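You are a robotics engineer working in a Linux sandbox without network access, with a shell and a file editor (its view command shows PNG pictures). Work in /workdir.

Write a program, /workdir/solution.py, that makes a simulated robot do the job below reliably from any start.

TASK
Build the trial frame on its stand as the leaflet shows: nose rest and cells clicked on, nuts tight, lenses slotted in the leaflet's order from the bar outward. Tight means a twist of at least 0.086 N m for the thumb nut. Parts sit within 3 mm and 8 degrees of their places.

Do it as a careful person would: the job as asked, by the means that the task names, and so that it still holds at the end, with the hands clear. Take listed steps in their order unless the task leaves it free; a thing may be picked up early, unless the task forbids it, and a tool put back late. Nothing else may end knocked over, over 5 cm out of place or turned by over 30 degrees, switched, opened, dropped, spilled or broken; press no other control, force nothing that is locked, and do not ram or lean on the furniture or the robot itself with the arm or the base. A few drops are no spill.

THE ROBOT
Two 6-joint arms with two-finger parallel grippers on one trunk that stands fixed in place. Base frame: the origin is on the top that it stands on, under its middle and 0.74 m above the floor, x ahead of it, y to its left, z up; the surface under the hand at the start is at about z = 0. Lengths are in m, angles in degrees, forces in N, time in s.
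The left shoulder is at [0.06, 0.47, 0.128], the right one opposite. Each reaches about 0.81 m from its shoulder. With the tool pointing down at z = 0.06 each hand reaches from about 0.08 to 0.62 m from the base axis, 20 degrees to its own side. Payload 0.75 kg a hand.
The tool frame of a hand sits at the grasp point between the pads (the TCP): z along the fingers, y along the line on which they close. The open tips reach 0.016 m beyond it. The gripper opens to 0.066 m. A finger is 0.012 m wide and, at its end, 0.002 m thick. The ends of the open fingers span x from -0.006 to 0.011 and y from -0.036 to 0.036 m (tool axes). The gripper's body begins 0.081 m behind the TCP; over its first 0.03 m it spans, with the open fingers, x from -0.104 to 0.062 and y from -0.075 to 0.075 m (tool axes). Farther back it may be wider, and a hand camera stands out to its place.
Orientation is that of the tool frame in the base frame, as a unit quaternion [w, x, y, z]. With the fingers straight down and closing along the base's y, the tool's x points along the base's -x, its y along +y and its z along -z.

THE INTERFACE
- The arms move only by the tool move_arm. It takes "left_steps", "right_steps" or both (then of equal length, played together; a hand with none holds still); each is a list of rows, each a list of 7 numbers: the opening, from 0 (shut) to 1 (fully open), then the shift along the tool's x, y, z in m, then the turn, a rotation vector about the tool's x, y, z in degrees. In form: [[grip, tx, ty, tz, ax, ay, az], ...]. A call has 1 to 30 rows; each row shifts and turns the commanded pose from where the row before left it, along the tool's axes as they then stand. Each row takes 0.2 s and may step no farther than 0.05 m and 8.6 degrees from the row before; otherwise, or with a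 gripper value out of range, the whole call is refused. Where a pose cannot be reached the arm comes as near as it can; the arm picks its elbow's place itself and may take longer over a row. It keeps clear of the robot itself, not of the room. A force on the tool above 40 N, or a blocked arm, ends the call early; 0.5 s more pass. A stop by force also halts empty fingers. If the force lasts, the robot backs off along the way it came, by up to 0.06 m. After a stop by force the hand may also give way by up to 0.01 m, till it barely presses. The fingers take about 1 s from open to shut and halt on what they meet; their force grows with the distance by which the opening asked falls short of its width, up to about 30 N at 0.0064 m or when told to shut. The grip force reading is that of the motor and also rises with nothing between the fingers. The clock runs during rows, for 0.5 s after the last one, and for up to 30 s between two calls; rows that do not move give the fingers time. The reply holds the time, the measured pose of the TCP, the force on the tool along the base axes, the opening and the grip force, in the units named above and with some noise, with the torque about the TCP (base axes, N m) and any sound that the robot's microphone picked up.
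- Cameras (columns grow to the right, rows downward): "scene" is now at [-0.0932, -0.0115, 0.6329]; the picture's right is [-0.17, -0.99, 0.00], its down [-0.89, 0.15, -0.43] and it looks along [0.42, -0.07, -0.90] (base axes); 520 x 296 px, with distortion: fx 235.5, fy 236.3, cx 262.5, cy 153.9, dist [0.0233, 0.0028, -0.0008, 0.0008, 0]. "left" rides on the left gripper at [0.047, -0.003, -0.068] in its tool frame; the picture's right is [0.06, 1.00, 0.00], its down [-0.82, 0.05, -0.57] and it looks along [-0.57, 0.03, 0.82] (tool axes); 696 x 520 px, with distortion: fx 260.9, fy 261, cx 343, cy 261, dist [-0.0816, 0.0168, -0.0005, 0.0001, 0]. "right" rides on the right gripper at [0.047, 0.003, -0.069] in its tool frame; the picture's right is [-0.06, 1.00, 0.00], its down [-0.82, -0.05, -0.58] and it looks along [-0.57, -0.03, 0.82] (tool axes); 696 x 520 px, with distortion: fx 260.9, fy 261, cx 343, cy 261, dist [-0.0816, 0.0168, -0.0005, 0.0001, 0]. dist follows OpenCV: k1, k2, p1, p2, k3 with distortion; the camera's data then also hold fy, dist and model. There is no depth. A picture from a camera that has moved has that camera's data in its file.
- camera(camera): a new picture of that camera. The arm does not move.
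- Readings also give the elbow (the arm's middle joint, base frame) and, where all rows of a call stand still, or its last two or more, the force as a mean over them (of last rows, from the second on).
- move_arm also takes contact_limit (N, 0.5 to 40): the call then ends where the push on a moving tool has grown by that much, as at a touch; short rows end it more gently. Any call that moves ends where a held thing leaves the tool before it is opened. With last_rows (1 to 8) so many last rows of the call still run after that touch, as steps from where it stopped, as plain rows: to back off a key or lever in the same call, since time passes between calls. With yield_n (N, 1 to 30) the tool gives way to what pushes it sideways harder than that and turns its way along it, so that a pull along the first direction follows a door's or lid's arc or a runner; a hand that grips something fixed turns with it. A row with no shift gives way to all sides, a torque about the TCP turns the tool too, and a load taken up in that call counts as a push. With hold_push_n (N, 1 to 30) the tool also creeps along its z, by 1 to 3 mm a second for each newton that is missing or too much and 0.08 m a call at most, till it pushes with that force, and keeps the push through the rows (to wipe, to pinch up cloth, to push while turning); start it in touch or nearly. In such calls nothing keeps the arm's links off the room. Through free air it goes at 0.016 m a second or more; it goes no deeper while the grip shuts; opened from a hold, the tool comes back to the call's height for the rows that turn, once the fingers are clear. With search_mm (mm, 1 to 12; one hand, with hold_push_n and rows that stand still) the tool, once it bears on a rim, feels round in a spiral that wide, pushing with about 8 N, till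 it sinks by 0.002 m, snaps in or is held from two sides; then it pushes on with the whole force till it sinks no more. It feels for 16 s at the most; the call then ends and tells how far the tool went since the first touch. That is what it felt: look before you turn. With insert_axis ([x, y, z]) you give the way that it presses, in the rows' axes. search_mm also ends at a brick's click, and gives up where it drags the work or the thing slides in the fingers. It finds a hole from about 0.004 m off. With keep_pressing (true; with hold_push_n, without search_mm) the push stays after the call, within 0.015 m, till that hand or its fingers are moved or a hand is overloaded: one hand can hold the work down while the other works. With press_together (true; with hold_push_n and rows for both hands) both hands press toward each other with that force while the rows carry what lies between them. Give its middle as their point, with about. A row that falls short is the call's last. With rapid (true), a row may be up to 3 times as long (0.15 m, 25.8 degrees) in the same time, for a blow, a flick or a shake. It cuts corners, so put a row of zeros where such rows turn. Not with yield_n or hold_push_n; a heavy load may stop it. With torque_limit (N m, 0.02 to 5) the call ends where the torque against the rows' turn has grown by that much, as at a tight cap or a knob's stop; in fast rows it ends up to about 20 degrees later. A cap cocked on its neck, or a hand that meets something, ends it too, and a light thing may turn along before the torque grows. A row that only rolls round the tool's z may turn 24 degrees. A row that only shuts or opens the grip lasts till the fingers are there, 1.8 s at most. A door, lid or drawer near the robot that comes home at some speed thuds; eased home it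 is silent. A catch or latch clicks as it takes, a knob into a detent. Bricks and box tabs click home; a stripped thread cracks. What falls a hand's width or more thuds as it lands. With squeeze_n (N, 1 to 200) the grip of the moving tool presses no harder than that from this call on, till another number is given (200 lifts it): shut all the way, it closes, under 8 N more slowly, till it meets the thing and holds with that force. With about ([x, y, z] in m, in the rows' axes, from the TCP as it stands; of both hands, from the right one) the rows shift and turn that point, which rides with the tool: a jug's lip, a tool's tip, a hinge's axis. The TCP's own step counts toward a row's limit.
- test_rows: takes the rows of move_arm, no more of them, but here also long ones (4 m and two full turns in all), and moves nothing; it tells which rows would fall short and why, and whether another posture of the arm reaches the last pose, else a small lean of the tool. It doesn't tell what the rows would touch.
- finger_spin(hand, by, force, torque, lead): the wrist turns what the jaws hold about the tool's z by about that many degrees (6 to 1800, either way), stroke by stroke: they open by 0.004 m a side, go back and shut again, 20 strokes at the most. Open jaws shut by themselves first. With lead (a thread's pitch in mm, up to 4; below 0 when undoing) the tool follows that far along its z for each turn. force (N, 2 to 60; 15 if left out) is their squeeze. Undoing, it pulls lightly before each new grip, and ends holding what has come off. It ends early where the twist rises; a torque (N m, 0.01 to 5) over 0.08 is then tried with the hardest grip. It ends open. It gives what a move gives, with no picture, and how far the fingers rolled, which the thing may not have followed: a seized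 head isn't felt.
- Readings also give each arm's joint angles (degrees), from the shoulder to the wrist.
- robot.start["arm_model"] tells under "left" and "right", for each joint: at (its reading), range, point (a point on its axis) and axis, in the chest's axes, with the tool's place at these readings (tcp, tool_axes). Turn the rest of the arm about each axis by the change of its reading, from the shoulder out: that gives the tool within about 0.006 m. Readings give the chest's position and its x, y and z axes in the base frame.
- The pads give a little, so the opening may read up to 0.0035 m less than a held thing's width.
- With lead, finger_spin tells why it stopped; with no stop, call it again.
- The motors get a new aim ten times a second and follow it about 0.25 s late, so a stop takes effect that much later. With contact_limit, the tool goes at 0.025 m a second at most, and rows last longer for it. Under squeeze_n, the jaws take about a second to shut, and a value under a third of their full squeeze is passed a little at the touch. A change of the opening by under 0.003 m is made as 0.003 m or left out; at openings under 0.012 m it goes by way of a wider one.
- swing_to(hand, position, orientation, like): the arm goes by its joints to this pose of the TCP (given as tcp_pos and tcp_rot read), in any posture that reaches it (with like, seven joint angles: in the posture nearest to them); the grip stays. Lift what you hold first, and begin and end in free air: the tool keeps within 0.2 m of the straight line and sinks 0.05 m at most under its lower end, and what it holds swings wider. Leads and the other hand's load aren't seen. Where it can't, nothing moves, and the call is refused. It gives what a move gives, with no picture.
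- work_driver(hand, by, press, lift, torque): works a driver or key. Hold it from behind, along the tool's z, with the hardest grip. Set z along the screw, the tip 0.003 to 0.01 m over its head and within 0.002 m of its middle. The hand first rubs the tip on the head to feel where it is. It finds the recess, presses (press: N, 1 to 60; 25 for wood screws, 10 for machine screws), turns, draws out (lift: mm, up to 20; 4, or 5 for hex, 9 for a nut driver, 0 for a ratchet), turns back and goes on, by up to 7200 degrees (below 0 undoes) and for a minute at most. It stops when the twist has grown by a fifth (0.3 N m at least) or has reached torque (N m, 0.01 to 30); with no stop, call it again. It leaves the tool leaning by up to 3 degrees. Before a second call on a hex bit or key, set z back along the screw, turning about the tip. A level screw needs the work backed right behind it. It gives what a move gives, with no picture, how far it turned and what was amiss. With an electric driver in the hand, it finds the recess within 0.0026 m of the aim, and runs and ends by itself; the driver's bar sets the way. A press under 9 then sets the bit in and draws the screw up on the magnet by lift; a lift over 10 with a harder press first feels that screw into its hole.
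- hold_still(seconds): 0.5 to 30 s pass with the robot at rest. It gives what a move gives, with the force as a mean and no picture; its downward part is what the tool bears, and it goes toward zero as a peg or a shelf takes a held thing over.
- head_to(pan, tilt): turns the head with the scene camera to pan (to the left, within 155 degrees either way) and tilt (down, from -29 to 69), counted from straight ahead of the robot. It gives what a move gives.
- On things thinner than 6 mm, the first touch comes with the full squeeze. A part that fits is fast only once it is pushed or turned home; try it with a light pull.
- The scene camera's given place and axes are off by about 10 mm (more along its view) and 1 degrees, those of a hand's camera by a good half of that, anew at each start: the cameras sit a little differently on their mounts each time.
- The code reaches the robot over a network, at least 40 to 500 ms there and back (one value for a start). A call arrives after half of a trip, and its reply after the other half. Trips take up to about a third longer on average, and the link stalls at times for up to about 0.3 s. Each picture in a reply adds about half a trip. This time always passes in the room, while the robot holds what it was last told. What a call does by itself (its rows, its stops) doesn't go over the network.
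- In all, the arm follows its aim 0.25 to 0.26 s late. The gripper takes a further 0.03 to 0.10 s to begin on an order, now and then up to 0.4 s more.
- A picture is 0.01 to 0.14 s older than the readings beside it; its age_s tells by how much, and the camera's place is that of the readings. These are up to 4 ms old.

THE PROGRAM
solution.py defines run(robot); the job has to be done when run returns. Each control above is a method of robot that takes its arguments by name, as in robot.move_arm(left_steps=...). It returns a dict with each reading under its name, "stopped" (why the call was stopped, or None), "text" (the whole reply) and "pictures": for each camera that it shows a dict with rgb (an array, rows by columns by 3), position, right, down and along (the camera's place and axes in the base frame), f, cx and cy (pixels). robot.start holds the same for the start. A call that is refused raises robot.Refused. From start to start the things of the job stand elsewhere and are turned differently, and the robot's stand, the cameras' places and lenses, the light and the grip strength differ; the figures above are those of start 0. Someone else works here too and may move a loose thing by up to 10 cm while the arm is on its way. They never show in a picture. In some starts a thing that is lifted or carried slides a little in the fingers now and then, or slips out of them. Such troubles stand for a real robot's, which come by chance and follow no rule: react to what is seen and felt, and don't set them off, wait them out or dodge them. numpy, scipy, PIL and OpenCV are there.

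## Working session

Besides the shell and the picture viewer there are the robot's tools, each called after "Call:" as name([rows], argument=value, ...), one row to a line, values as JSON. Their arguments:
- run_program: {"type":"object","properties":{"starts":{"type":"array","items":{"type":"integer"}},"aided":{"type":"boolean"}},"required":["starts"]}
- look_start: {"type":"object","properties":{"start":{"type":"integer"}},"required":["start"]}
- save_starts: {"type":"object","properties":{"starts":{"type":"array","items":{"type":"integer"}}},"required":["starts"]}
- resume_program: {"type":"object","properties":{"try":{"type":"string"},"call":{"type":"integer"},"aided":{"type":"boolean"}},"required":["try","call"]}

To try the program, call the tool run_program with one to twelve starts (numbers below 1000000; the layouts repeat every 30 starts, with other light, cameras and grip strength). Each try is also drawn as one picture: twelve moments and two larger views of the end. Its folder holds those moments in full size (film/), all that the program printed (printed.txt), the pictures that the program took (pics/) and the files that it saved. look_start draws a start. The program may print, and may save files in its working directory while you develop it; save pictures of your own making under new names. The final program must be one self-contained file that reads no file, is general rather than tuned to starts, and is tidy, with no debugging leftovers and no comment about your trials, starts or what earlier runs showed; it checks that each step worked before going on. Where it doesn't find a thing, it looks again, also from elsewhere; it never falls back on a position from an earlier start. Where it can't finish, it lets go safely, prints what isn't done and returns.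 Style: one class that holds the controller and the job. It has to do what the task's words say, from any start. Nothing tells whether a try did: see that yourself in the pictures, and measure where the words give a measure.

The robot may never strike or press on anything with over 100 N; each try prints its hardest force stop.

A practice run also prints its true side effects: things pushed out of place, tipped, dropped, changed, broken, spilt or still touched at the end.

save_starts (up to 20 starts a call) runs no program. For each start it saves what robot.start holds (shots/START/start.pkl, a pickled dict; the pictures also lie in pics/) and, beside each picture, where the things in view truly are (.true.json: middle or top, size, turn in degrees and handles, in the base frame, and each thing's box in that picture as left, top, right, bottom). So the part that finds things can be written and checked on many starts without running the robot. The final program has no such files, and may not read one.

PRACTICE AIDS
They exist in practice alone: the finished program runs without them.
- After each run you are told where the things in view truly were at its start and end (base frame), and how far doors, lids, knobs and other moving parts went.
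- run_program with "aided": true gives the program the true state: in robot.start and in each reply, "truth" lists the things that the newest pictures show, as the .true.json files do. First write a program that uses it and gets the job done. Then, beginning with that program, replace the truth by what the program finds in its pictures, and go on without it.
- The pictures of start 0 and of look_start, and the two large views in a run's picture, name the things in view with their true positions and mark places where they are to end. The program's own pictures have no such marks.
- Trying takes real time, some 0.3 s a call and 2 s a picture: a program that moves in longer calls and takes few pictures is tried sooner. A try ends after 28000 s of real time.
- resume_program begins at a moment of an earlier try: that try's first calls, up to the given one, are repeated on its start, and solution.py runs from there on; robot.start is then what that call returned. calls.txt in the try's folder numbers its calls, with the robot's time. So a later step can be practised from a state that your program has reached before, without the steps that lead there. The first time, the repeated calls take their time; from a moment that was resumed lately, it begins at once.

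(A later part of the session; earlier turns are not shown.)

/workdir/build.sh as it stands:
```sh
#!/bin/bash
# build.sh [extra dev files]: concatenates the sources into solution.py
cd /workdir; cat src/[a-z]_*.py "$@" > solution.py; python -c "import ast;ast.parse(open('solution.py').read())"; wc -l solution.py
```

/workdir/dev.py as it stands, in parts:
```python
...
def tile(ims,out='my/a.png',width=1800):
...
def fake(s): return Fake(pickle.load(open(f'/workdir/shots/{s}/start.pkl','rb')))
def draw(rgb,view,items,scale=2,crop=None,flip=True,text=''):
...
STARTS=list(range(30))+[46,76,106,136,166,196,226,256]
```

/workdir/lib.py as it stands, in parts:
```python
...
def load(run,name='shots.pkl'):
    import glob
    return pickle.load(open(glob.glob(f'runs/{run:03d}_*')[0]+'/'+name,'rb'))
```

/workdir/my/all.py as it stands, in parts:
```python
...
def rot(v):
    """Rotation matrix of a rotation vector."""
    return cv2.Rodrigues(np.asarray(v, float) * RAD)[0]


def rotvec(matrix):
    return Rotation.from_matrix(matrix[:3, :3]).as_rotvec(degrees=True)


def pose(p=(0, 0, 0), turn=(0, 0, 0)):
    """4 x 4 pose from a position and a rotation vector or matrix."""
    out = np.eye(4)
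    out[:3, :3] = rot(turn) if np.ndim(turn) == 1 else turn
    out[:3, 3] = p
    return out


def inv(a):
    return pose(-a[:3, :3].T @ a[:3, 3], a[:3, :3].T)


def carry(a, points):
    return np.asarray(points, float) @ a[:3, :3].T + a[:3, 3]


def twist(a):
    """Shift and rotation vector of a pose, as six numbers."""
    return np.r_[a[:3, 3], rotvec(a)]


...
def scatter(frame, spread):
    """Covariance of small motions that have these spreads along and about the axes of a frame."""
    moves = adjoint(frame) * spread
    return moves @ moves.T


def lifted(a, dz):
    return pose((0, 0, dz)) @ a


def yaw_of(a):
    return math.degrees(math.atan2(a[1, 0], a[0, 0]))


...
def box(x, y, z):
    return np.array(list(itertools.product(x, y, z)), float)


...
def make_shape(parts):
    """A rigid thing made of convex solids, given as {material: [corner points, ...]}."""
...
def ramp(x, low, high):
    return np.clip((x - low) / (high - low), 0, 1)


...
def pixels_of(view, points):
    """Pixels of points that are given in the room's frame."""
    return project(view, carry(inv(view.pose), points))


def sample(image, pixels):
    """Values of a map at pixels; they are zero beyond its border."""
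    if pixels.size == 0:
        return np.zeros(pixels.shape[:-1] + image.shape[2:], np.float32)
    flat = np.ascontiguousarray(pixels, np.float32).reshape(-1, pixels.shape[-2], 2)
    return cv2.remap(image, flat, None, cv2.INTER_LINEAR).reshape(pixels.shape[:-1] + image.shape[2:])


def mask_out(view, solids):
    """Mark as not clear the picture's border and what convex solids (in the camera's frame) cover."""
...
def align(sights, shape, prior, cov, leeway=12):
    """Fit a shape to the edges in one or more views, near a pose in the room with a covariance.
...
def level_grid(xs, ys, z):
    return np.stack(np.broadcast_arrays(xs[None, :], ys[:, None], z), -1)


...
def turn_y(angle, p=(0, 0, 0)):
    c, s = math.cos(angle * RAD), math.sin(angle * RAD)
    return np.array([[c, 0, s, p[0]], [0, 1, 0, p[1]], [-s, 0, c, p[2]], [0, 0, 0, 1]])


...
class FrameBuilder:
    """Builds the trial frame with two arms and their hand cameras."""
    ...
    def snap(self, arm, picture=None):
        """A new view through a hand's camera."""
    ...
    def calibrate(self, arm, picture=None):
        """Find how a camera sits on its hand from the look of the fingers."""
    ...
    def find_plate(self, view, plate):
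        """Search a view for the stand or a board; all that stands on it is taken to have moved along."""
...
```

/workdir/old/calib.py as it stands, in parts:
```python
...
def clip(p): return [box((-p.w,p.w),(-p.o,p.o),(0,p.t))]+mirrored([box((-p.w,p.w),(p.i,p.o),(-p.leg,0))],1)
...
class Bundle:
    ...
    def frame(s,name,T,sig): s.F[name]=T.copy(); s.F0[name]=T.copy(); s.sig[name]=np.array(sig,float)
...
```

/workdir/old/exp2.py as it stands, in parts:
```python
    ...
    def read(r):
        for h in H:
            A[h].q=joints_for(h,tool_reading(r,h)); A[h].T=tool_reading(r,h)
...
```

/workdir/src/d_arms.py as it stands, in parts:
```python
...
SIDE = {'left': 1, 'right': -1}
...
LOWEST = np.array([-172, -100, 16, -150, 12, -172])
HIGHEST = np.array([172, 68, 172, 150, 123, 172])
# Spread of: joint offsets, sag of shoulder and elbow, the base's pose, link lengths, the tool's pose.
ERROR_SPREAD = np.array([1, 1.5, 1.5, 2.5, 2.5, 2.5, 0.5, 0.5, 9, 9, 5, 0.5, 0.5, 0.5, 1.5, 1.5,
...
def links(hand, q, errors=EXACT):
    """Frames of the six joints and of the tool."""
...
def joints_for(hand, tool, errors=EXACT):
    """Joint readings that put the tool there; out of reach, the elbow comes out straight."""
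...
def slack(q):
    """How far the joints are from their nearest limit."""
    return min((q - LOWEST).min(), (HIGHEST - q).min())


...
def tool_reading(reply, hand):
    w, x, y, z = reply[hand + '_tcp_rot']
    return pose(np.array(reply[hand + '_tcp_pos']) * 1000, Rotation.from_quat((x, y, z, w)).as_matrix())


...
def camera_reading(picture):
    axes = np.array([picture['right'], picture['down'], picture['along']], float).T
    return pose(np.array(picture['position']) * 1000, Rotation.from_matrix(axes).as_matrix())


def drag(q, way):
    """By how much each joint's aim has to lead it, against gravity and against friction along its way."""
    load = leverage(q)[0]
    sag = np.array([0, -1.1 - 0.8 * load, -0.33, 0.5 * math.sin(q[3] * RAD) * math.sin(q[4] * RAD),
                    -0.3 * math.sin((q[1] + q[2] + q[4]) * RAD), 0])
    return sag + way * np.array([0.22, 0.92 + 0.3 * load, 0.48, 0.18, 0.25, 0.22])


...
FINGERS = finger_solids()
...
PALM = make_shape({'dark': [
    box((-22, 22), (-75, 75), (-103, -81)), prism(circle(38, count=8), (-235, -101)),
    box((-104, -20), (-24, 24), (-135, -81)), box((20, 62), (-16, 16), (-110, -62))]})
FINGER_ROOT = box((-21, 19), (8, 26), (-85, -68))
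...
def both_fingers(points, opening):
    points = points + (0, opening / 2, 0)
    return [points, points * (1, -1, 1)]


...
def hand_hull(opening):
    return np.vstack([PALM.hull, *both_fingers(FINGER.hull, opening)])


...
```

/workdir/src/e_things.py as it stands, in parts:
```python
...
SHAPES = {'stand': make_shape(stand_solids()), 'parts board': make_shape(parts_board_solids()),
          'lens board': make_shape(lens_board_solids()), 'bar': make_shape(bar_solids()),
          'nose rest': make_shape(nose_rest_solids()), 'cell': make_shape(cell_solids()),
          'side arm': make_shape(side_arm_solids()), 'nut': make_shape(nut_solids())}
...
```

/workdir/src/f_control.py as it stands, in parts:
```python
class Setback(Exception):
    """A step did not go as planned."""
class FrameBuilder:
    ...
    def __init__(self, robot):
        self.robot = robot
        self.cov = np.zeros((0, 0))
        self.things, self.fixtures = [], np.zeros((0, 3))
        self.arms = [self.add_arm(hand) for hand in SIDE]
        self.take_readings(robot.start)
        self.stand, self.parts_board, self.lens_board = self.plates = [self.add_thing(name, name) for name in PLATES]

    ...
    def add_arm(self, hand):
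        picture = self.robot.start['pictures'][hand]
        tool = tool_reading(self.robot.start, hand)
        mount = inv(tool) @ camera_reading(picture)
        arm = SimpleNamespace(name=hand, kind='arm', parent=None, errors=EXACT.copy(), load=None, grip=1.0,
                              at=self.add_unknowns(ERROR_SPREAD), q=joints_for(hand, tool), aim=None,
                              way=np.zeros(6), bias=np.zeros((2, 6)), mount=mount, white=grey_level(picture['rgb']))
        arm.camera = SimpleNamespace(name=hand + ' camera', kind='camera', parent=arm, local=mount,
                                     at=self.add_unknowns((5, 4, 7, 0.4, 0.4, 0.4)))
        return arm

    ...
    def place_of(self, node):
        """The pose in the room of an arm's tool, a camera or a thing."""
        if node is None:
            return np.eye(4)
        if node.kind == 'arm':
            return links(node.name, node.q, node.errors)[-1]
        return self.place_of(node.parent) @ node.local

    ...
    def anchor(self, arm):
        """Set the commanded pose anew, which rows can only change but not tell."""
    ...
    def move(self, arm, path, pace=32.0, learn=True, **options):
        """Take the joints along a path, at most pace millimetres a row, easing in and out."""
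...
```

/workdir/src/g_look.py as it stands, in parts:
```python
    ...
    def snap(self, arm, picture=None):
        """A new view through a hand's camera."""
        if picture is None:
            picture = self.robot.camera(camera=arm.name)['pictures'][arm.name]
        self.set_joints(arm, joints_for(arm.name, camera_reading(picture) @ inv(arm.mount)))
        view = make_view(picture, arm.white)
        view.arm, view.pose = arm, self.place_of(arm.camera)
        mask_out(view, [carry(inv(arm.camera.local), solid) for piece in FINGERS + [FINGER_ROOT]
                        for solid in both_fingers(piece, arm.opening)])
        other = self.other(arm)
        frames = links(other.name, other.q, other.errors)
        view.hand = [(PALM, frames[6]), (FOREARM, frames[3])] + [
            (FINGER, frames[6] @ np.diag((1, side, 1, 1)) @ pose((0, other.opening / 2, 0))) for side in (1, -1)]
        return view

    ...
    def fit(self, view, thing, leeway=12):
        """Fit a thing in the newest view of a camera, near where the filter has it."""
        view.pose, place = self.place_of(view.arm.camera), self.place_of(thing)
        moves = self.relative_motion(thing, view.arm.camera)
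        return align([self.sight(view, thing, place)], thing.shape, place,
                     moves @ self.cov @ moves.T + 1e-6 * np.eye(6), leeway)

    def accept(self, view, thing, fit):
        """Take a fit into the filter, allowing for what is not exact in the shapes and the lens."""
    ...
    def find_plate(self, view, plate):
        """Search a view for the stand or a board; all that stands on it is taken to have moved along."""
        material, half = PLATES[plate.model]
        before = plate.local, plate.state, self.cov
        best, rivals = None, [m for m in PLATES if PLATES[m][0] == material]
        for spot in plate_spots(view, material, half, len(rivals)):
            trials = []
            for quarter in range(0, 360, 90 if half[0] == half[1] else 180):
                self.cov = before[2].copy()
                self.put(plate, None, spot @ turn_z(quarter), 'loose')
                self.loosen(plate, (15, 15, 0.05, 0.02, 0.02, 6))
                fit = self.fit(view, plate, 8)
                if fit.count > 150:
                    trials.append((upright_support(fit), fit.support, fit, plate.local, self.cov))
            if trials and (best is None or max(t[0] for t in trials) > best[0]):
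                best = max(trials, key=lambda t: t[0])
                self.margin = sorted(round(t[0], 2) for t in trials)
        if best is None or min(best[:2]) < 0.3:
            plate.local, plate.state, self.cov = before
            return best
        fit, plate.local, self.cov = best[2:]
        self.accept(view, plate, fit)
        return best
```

```bash
cd /workdir && cat > t2.py <<'E'
exec(open('dev.py').read())
ims=[]
for s in (3,7,13,19):
    S=fake(s).start
    ims.append(cv2.resize(cv2.cvtColor(np.uint8(S['pictures']['scene']['rgb']),cv2.COLOR_RGB2BGR),None,fx=1.6,fy=1.6))
tile(ims,width=1750)
E
python t2.py
```

```text
(no output)
```

View /workdir/my/a.png

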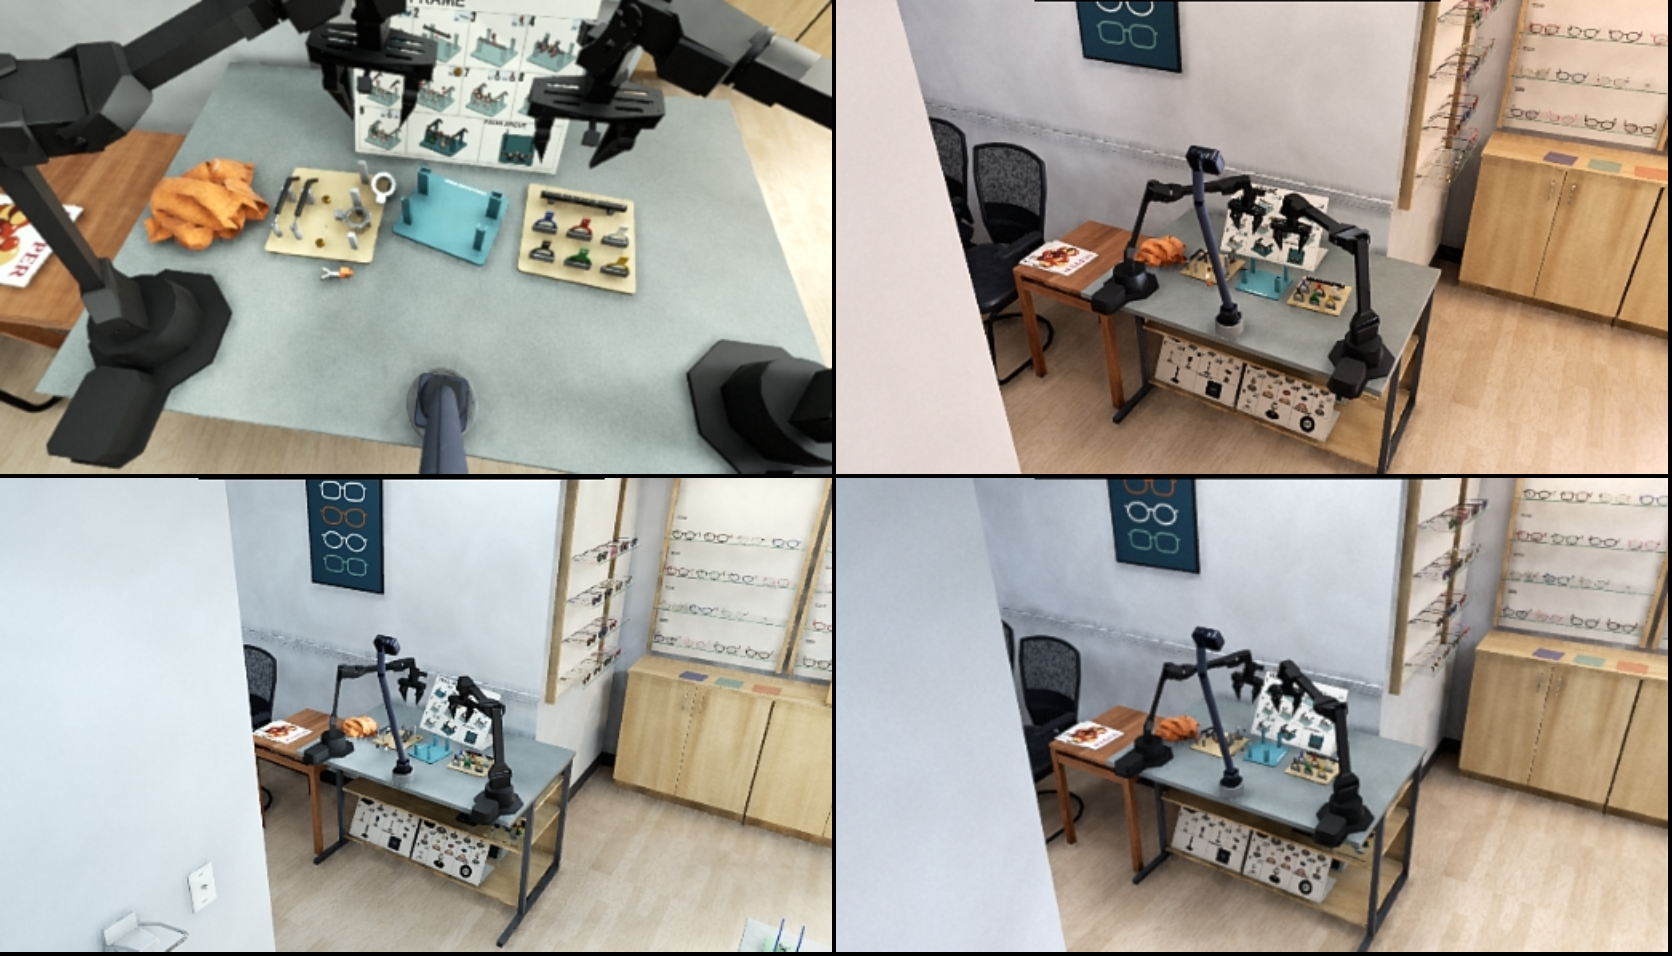

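```bash
cd /workdir && cat > t1.py <<'E'
exec(open('dev.py').read())
LEAN=27
def card(W=210,L=297,lean=27): return make_shape({'white':[carry(turn_y(lean),box((0,2),(-W,W),(0,L)))]})
S=card()
def leaflet_spot(views):
    u,v=np.meshgrid(np.linspace(-200,200,15),(8,40,100,170,240,289))
    inside=np.c_[u.ravel(),v.ravel()]
    around=np.vstack([np.c_[np.linspace(-200,200,15),np.full(15,-10)]]+[np.c_[np.full(6,s),v[:,0]] for s in(-222,222)])
    pts=carry(turn_y(LEAN),np.insert(np.vstack([inside,around]),0,0,1)); w=np.r_[np.ones(len(inside)),-2*np.ones(len(around))]
    xs,ys=np.arange(380,640,8.),np.arange(-260,260,10.); spots=level_grid(xs,ys,0).reshape(-1,1,3); best=[]
    maps=[cv2.GaussianBlur((ramp(vw.grey,150,185)*ramp(vw.strength,0.3,0.18)-0.3)*vw.clear,(0,0),2).astype(np.float32) for vw in views]
    for yaw in range(-24,25,3):
        P=spots+pts@rot((0,0,yaw)).T
        sc=sum(sample(m,pixels_of(vw,P))@w for vw,m in zip(views,maps)); best.append((sc.max(),yaw,spots[sc.argmax(),0]))
    sc,yaw,p=max(best,key=lambda b:b[0]); return sc,pose(p,(0,0,yaw))
ims=[]
for s in STARTS[:30]:
    R=fake(s); B=FrameBuilder(R); V=[]
    for a in B.arms: B.calibrate(a,R.start['pictures'][a.name])
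    for a,ps in zip(B.arms,((B.parts_board,B.stand),(B.lens_board,))):
        v=B.snap(a,R.start['pictures'][a.name]); V.append(v)
        for pl in ps: B.find_plate(v,pl)
    t=time.time(); sc,T=leaflet_spot(V); t=time.time()-t
    f=align([(V[0],[])],S,T,scatter(T,(15,15,3,1,3,4)),20)
    print(s,round(sc),T[:2,3],round(yaw_of(T)),round(f.support,2),f.place[:3,3],rotvec(f.place),round(t,1))
    if s<6:
        for a,v in zip(B.arms,V): ims.append(draw(R.start['pictures'][a.name]['rgb'],v,[(S,T),(S,f.place)],1,text=str(s))[:330])
tile(ims,width=2100)
E
python t1.py
```

```text
0 27 [500.  90.] 9 0.9 [498.35  89.17  -4.78] [ 0.1  -0.52  9.13] 0.5
1 36 [468.  10.] -9 0.63 [482.64 -19.74 -24.85] [-3.88 -3.92 -6.21] 0.5
2 6 [ 404. -170.] 0 0.35 [ 420.32 -189.    -30.9 ] [ 1.13 -5.05  3.17] 0.5
3 8 [452.  40.] -3 0.91 [473.27  29.26  15.18] [-0.44  2.71  1.43] 0.6
4 47 [452. -30.] 3 0.79 [467.75 -34.36  -5.95] [ 1.09 -0.73  2.06] 0.6
5 37 [500.   0.] 0 0.9 [496.73  -1.66   3.93] [0.66 1.04 1.09] 0.7
6 40 [444.  10.] 9 0.71 [460.68  33.56  13.96] [0.36 1.78 5.18] 0.7
7 32 [468.  80.] -3 0.55 [511.17  34.22 -34.06] [ 0.18 -4.26  6.83] 0.7
8 30 [476. 110.] 6 0.75 [476.54 108.41   9.08] [-0.77  1.65  3.74] 0.5
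9 47 [492. -50.] 0 0.96 [485.05 -49.42   7.71] [0.93 0.87 2.49] 0.5
10 49 [484. -30.] -6 0.94 [479.79 -32.97   6.96] [ 0.77  1.11 -5.03] 0.5
11 52 [500.  40.] -3 0.82 [489.64  22.97  14.96] [ 0.12  3.03 -0.26] 0.7
12 53 [492.  40.] 0 0.45 [484.13  73.87  13.84] [-3.31  1.34 -2.93] 0.7
13 40 [500.  50.] -9 0.6 [506.7   47.41  -5.66] [ 0.16  0.14 -6.56] 0.5
14 56 [508. -10.] 6 0.95 [499.57  -8.15   4.63] [0.44 0.53 5.37] 0.6
15 42 [508.  40.] -9 0.89 [503.75  38.21   3.82] [ 1.01  1.59 -6.13] 0.5
16 43 [500. 120.] -9 0.65 [504.74 125.9    0.05] [ 0.72  0.18 -9.75] 0.5
17 43 [508.  60.] -3 0.69 [495.65  48.59   8.09] [ 2.6   0.85 -0.49] 0.5
18 39 [508. 150.] -3 0.83 [510.42 151.82   7.56] [-0.36  2.   -5.03] 0.5
19 60 [460. -20.] -3 0.77 [455.28 -22.34   3.95] [-0.58  2.42 -1.84] 0.5
20 43 [484.  80.] -3 0.69 [502.71  52.12 -33.58] [-0.18 -4.47  3.8 ] 0.5
21 41 [468.  60.] -6 0.74 [480.01  49.44   2.38] [ 0.09  0.79 -2.75] 0.5
22 23 [484.  80.] -9 0.86 [500.58  89.21  -3.48] [ 2.16  0.13 -5.98] 0.5
23 44 [492.  20.] 0 0.62 [509.7   13.53   4.45] [0.2  1.01 3.63] 0.5
24 55 [500. -20.] 9 0.84 [487.71 -19.61  11.27] [1.09 0.84 9.28] 0.4
25 22 [476. -30.] -3 0.42 [502.15   3.68 -20.94] [-2.1  -2.51 -6.53] 0.7
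26 36 [460.  50.] 3 0.47 [460.36  45.45  37.85] [-0.79  4.5   3.96] 0.6
27 44 [508. 100.] 3 0.94 [501.68 100.34   6.38] [0.29 0.76 2.92] 0.5
28 50 [492. -20.] 3 0.91 [504.95 -11.45   3.71] [0.76 1.29 4.91] 0.5
29 24 [468.  50.] -9 0.53 [464.99  38.01  -6.19] [-2.72 -0.88 -7.01] 0.5
```

View /workdir/my/a.png

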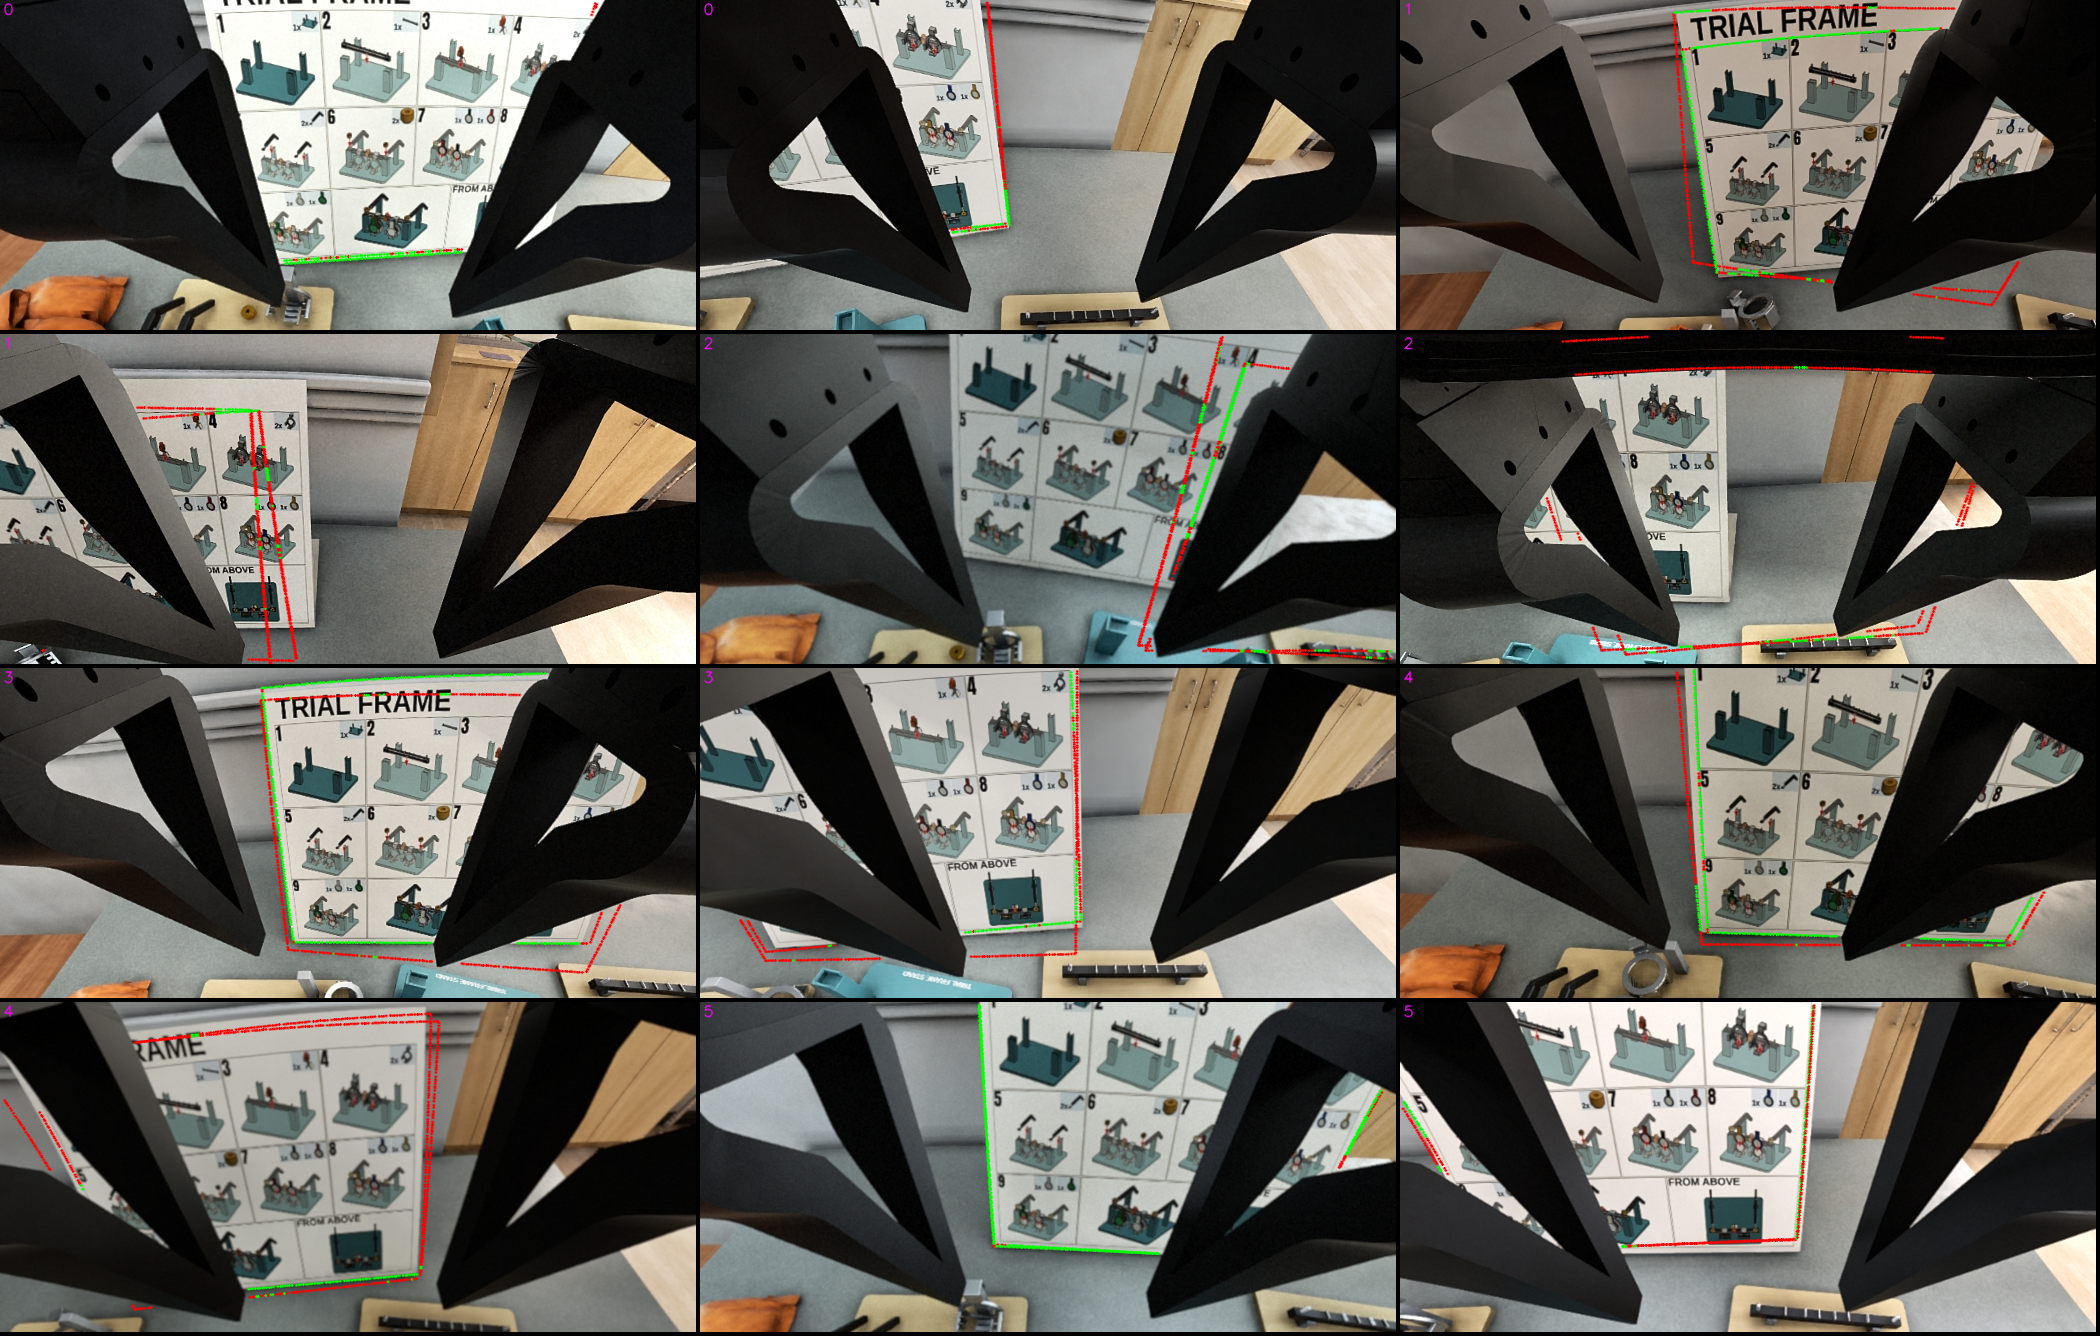

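```bash
cd /workdir && cat >> src/d_arms.py <<'E'


# Balls (x, y, z, radius) that cover a hand, for keeping it from the other arm and the room.
HAND_BALLS = np.array([(2, 18, -5, 26), (2, -18, -5, 26), (0, 32, -50, 36), (0, -32, -50, 36), (0, 48, -92, 36),
                       (0, -48, -92, 36), (-72, 0, -108, 46), (42, 0, -86, 34), (0, 0, -125, 48), (0, 0, -190, 48)])
MAST_BALLS = np.linspace((0, 0, 30, 50), (-60, 0, 630, 50), 12)
# The middle of what a hand's camera sees beside the fingers, as a direction in the tool's frame.
SIGHT = np.array([-0.156, 0, 0.988])
DOWN = np.diag([-1.0, 1.0, -1.0])


def arm_balls(hand, q, errors):
    frames = links(hand, q, errors)
    shoulder, elbow, wrist = (frames[k][:3, 3] for k in (1, 2, 3))
    limbs = np.vstack([np.linspace(shoulder, elbow, 5), np.linspace(elbow, wrist, 7)[1:-1]])
    return np.vstack([np.c_[limbs, np.full(len(limbs), 50)],
                      np.c_[carry(frames[6], HAND_BALLS[:, :3]), HAND_BALLS[:, 3]]])


def ball_gap(a, b):
    return (np.linalg.norm(a[:, None, :3] - b[:, :3], axis=2) - a[:, 3:] - b[:, 3]).min()
E
cat >> src/e_things.py <<'E'
# The leaflet is a card that leans back from its lower edge; all else on the bench is lower than the ceiling.
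LEAFLET_LEAN, LEAFLET_HALF, LEAFLET_HEIGHT = 27, 212, 300
CEILING = 118
E
cat > src/h_travel.py <<'E'

    # -- Getting about ---------------------------------------------------------------------------

    def extent(self, arm):
        """Points that span a hand and its load, in the tool's frame."""
        points = hand_hull(max(arm.opening, 66 * arm.grip))
        return np.vstack([points, carry(arm.load.local, arm.load.shape.hull)]) if arm.load else points

    def balls(self, arm, q):
        balls = arm_balls(arm.name, q, arm.errors)
        if arm.load:
            hull = arm.load.shape.hull
            points = carry(links(arm.name, q, arm.errors)[-1] @ arm.load.local, hull[::1 + len(hull) // 12])
            balls = np.vstack([balls, np.c_[points, np.full(len(points), 10)]])
        return balls

    def room_gap(self, balls):
        """How far balls are from the leaflet and the head's mast."""
        local = carry(inv(self.leaflet @ turn_y(LEAFLET_LEAN)), balls[:, :3])
        nearest = np.clip(local, (0, -LEAFLET_HALF, 0), (150, LEAFLET_HALF, LEAFLET_HEIGHT))
        return min((np.linalg.norm(local - nearest, axis=1) - balls[:, 3]).min(), ball_gap(balls, MAST_BALLS))

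    def rise(self, arm, q):
        """The joint path on which a hand goes straight up from q till it is above all that is on the bench."""
        tool = links(arm.name, q, arm.errors)[-1]
        need = CEILING - carry(tool, self.extent(arm))[:, 2].min()
        heights = np.linspace(0, need, 2 + int(need / 10))[1:] if need > 0 else []
        return [q] + [np.clip(joints_for(arm.name, lifted(tool, z), arm.errors), LOWEST, HIGHEST) for z in heights]

    def crossing(self, arm, start, end, tuck):
        """A joint path that stays above the bench, with the arm tucked in on the way by some degrees."""
        path, extent = [], self.extent(arm)
        for share in np.linspace(0, 1, 2 + int((np.abs(end - start).max() + tuck) / 3)):
            q = start + share * (end - start) + tuck * math.sin(math.pi * share) * np.array([0, -1, 0.7, 0, 0, 0])
            q = np.clip(q, LOWEST, HIGHEST)
            while carry(links(arm.name, q, arm.errors)[-1], extent)[:, 2].min() < CEILING - 5 and q[1] > LOWEST[1]:
                q[1] -= 0.5
            path.append(q)
        return path

    def route(self, arm, q):
        """A path to q that is clear of the room and the other arm, or None."""
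        up, down = self.rise(arm, arm.q), self.rise(arm, q)[::-1]
        other = self.balls(self.other(arm), self.other(arm).q)

        def gaps(path):
            return np.array([(self.room_gap(b), ball_gap(b, other)) for b in (self.balls(arm, p) for p in path)])

        least = np.minimum((20, 25), gaps([up[-1], down[0]]).min(0) - 2)
        if gaps(down)[:, 1].min() < 15:
            return None
        for tuck in (0, 12, 25, 45):
            across = self.crossing(arm, up[-1], down[0], tuck)
            if np.all(gaps(across) > least):
                return up + across + down
        return None

    def follow(self, arm, path, pace=32.0):
        stopped = self.move(arm, path, pace)
        if stopped:
            raise Setback(f'the {arm.name} arm was stopped: {stopped}')

    def travel(self, arm, q):
        """Take an arm to a posture over the top of things; the other arm makes way if it has to."""
        if not arm.sure:
            self.follow(arm, self.rise(arm, arm.q), 20)
            self.anchor(arm)
        path = self.route(arm, q)
        if path is None and np.abs(self.other(arm).q - PARKED).max() > 5:
            self.park(self.other(arm))
            path = self.route(arm, q)
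        if path is None:
            raise Setback(f'the {arm.name} arm has no clear way')
        self.follow(arm, path)

    def park(self, arm):
        parked = np.r_[PARKED[:5], np.clip(arm.q[5], -90, 90)]
        self.follow(arm, self.route(arm, parked) or self.rise(arm, arm.q) + [parked])

    def viewpoint(self, arm, target, distance, tilts=(0, 12, 24, 36), headings=range(-180, 180, 30), near=None):
        """The handiest posture from which an arm's camera sees a point, with a cost; None if there is none."""
        found, near = [], arm.q if near is None else near
        for tilt, heading in itertools.product(tilts, headings):
            axes = rot((0, 0, heading)) @ rot((0, 9 - tilt, 0)) @ DOWN
            tool = pose(target - axes @ (distance * SIGHT + arm.mount[:3, 3]), axes)
            q = joints_for(arm.name, tool, arm.errors)
            if slack(q) > 3 and carry(tool, self.extent(arm))[:, 2].min() > CEILING - 15:
                found.append((3 * abs(tilt - tilts[0]) + 0.3 * np.abs(q - near).sum(), tilt, heading, q))
        for cost, _, _, q in sorted(found):
            if self.room_gap(self.balls(arm, q)) > 20:
                return cost, q
        return None
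E
python - <<'E'
s=open('/workdir/src/d_arms.py').read()
s=s.replace("# Spread of: joint","PARKED = np.array([10.0, -25, 105, 0, 88, 0])\n# Spread of: joint",1)
open('/workdir/src/d_arms.py','w').write(s)
s=open('/workdir/src/h_travel.py').read()
s=s.replace("np.abs(self.other(arm).q - PARKED).max() > 5","np.abs(self.other(arm).q - PARKED)[:5].max() > 5")
open('/workdir/src/h_travel.py','w').write(s)
s=open('/workdir/src/f_control.py').read()
s=s.replace("aim=None,\n","aim=None, sure=False,\n",1).replace("        self.things, self.fixtures = [], np.zeros((0, 3))\n","        self.things, self.leaflet = [], pose((455, 0, 0))\n").rstrip()+"\n\n"
open('/workdir/src/f_control.py','w').write(s)
s=open('/workdir/src/g_look.py').read()
s=s.replace("""        mask_out(view, [carry(inv(arm.camera.local), solid) for piece in FINGERS + [FINGER_ROOT]
                        for solid in both_fingers(piece, arm.opening)])""","""        own = [PALM.solids[0]] + [s for piece in FINGERS + [FINGER_ROOT] for s in both_fingers(piece, arm.opening)]
        mask_out(view, [carry(inv(arm.camera.local), solid) for solid in own])""")
s=s.replace("                self.margin = sorted(round(t[0], 2) for t in trials)\n","")
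open('/workdir/src/g_look.py','w').write(s)
E
cat > x_log.py <<'E'


import pickle,os,io,time,traceback
np.set_printoptions(precision=1,suppress=True,linewidth=190)
class _P(pickle.Pickler):
    def persistent_id(s,o):
        for k,v in SHAPES.items():
            if o is v: return k
        if isinstance(o,SimpleNamespace) and (hasattr(o,'slope_x') or hasattr(o,'planes')): return 'none'
def _dump(B):
    f=io.BytesIO(); _P(f).dump({k:(np.float32(v) if k=='cov' else v) for k,v in B.__dict__.items() if k not in('robot','logf','shot','now','truth')}); return f.getvalue()
class Logged(FrameBuilder):
    def __init__(s,robot):
        s.logf=open('log.pkl','wb'); s.shot=0; s.now=0; s.truth=robot.start.get('truth'); super().__init__(robot)
    def take_readings(s,reply):
        s.now=reply['time']; return super().take_readings(reply)
    def snap(s,arm,picture=None):
        given=picture is not None
        if not given:
            r=s.robot.camera(camera=arm.name); picture=r['pictures'][arm.name]; s.truth=r.get('truth')
        p={k:v for k,v in picture.items() if k!='rgb'}
        p['png']=cv2.imencode('.png',np.uint8(picture['rgb']))[1] if given else None
        s.shot+=not given
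        pickle.dump(dict(state=_dump(s),picture=p,arm=arm.name,truth=s.truth,time=s.now,shot=s.shot,where=[f.name for f in traceback.extract_stack()[-5:-1]]),s.logf); s.logf.flush()
        return super().snap(arm,picture)
E
cat > x_survey.py <<'E'
def run(robot):
    B=Logged(robot); L,R=B.arms
    for a in B.arms: B.calibrate(a,robot.start['pictures'][a.name])
    for a in B.arms: B.anchor(a)
    def go(a,target,d,**kw):
        r=B.viewpoint(a,np.array(target,float),d,**kw)
        if r is None: print('no viewpoint',target); return None
        B.travel(a,r[1]); v=B.snap(a)
        for p in B.plates:
            if p.state=='unseen':
                r=B.find_plate(v,p); print(' find',p.name,r and np.round(np.array(r[:2])*100),p.state)
            else:
                f=B.fit(v,p)
                if f.count>100: print(' fit',p.name,round(f.support,2),f.count,twist(inv(B.place_of(p))@f.place))
                if f.count>100 and f.support>0.45: B.accept(v,p,f)
        print(a.name,'t',B.now,a.sure); return v
    R.grip=0.3; go(R,(310,-200,0),400,headings=(0,)); B.calibrate(R)
    L.grip=0.3; go(L,(310,200,0),400,headings=(0,)); B.calibrate(L)
    L.grip=R.grip=1.0
    go(L,(540,60,100),400,tilts=(50,),headings=(-20,))
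    c=B.place_of(B.parts_board)[:3,3] if B.parts_board.state!='unseen' else np.array([320,240,0])
    go(L,c+(60,-30,0),290,tilts=(9,),headings=(0,))
    go(L,c+(-60,0,0),290,tilts=(0,),headings=(0,))
    go(L,c+(0,-20,0),290,tilts=(12,),headings=(-90,))
    go(R,B.place_of(B.lens_board)[:3,3],270,tilts=(24,),headings=(0,))
    print('END',B.now)
E
./build.sh x_log.py x_survey.py
cat >> dev.py <<'E'
class Sim:
    "kinematic stand-in for the robot: rows are followed exactly"
    class Refused(Exception): pass
    def __init__(s,n):
        s.start=fake(n).start; s.T={h:tool_reading(s.start,h) for h in SIDE}; s.op={h:66. for h in SIDE}; s.t=0
        s.m={h:inv(s.T[h])@camera_reading(s.start['pictures'][h]) for h in SIDE}
    def reply(s):
        r={'stopped':None,'time':s.t,'text':''}
        for h,T in s.T.items():
            q=joints_for(h,T); q=q-drag(q,0); T=links(h,q)[-1]; x,y,z,w=Rotation.from_matrix(T[:3,:3]).as_quat()
            r.update({h+'_tcp_pos':T[:3,3]/1000,h+'_tcp_rot':[w,x,y,z],h+'_joint angles':np.insert(q,2,0),h+'_opening':s.op[h]/1000,h+'_ft_force':[0,0,0],h+'_grip_force':0})
        return r
    def swing_to(s,hand,position,orientation,like):
        s.T[hand]=tool_reading({hand+'_tcp_pos':position,hand+'_tcp_rot':orientation},hand); return s.reply()
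    def move_arm(s,**kw):
        for h in SIDE:
            for r in kw.get(h+'_steps',[]): s.T[h]=s.T[h]@pose(np.array(r[1:4])*1000,r[4:]); s.op[h]=66*r[0]; s.t+=0.2
        return s.reply()
    def camera(s,camera):
        C=tool_reading(s.reply(),camera)@s.m[camera]; p=dict(s.start['pictures'][camera]); p.update(position=C[:3,3]/1000,right=C[:3,0],down=C[:3,1],along=C[:3,2]); return {'pictures':{camera:p}}
E
cat > t1.py <<'E'
exec(open('dev.py').read())
exec(open('x_log.py').read()); exec(open('x_survey.py').read())
FrameBuilder.accept=lambda *a:None
t=time.time(); run(Sim(6)); print(time.time()-t)
E
python t1.py; rm -f log.pkl
```

```text
1213 solution.py
 find stand [ 2. 22.] unseen
 find parts board [52. 56.] loose
 find lens board [44. 62.] loose
right t 1.0 True
 find stand [10. 21.] unseen
 fit parts board 0.08 378 [  9.2   0.7 -36.2  -1.5   2.3  -9. ]
 fit lens board 0.33 653 [ 15.7  13.6 -65.5  -4.1  -1.1   0.6]
left t 2.8000000000000003 True
 find stand [13. 13.] unseen
 fit lens board 0.07 387 [ 3.4  0.5 50.3  2.3 -4.  -1.5]
left t 4.400000000000001 True
 find stand [58. 74.] loose
 fit parts board 0.17 281 [-5.5 -8.3 -2.  -3.7  3.  -3.3]
left t 6.000000000000003 True
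 fit stand 0.19 389 [  2.9  -2.4 -12.    3.7  -4.3  11.9]
 fit parts board 0.11 432 [  3.5  -3.  -20.    1.   -7.6   8.1]
left t 7.0000000000000036 True
 fit stand 0.05 591 [ 2.5 19.  26.3  2.1  7.7 -5.3]
 fit parts board 0.05 487 [33.4 11.  -8.9  1.5 -2.2  3.2]
 fit lens board 0.14 401 [-21.   -9.6  11.6  -1.5  -0.4  -1. ]
left t 9.799999999999997 True
 fit stand 0.01 229 [-5.7 -4.9  2.7 -0.4  0.8  3.8]
 fit lens board 0.18 1056 [-2.8 25.3 -9.3 -0.3 -3.2 -2. ]
right t 11.199999999999992 True
END 11.199999999999992
6.004165887832642
```

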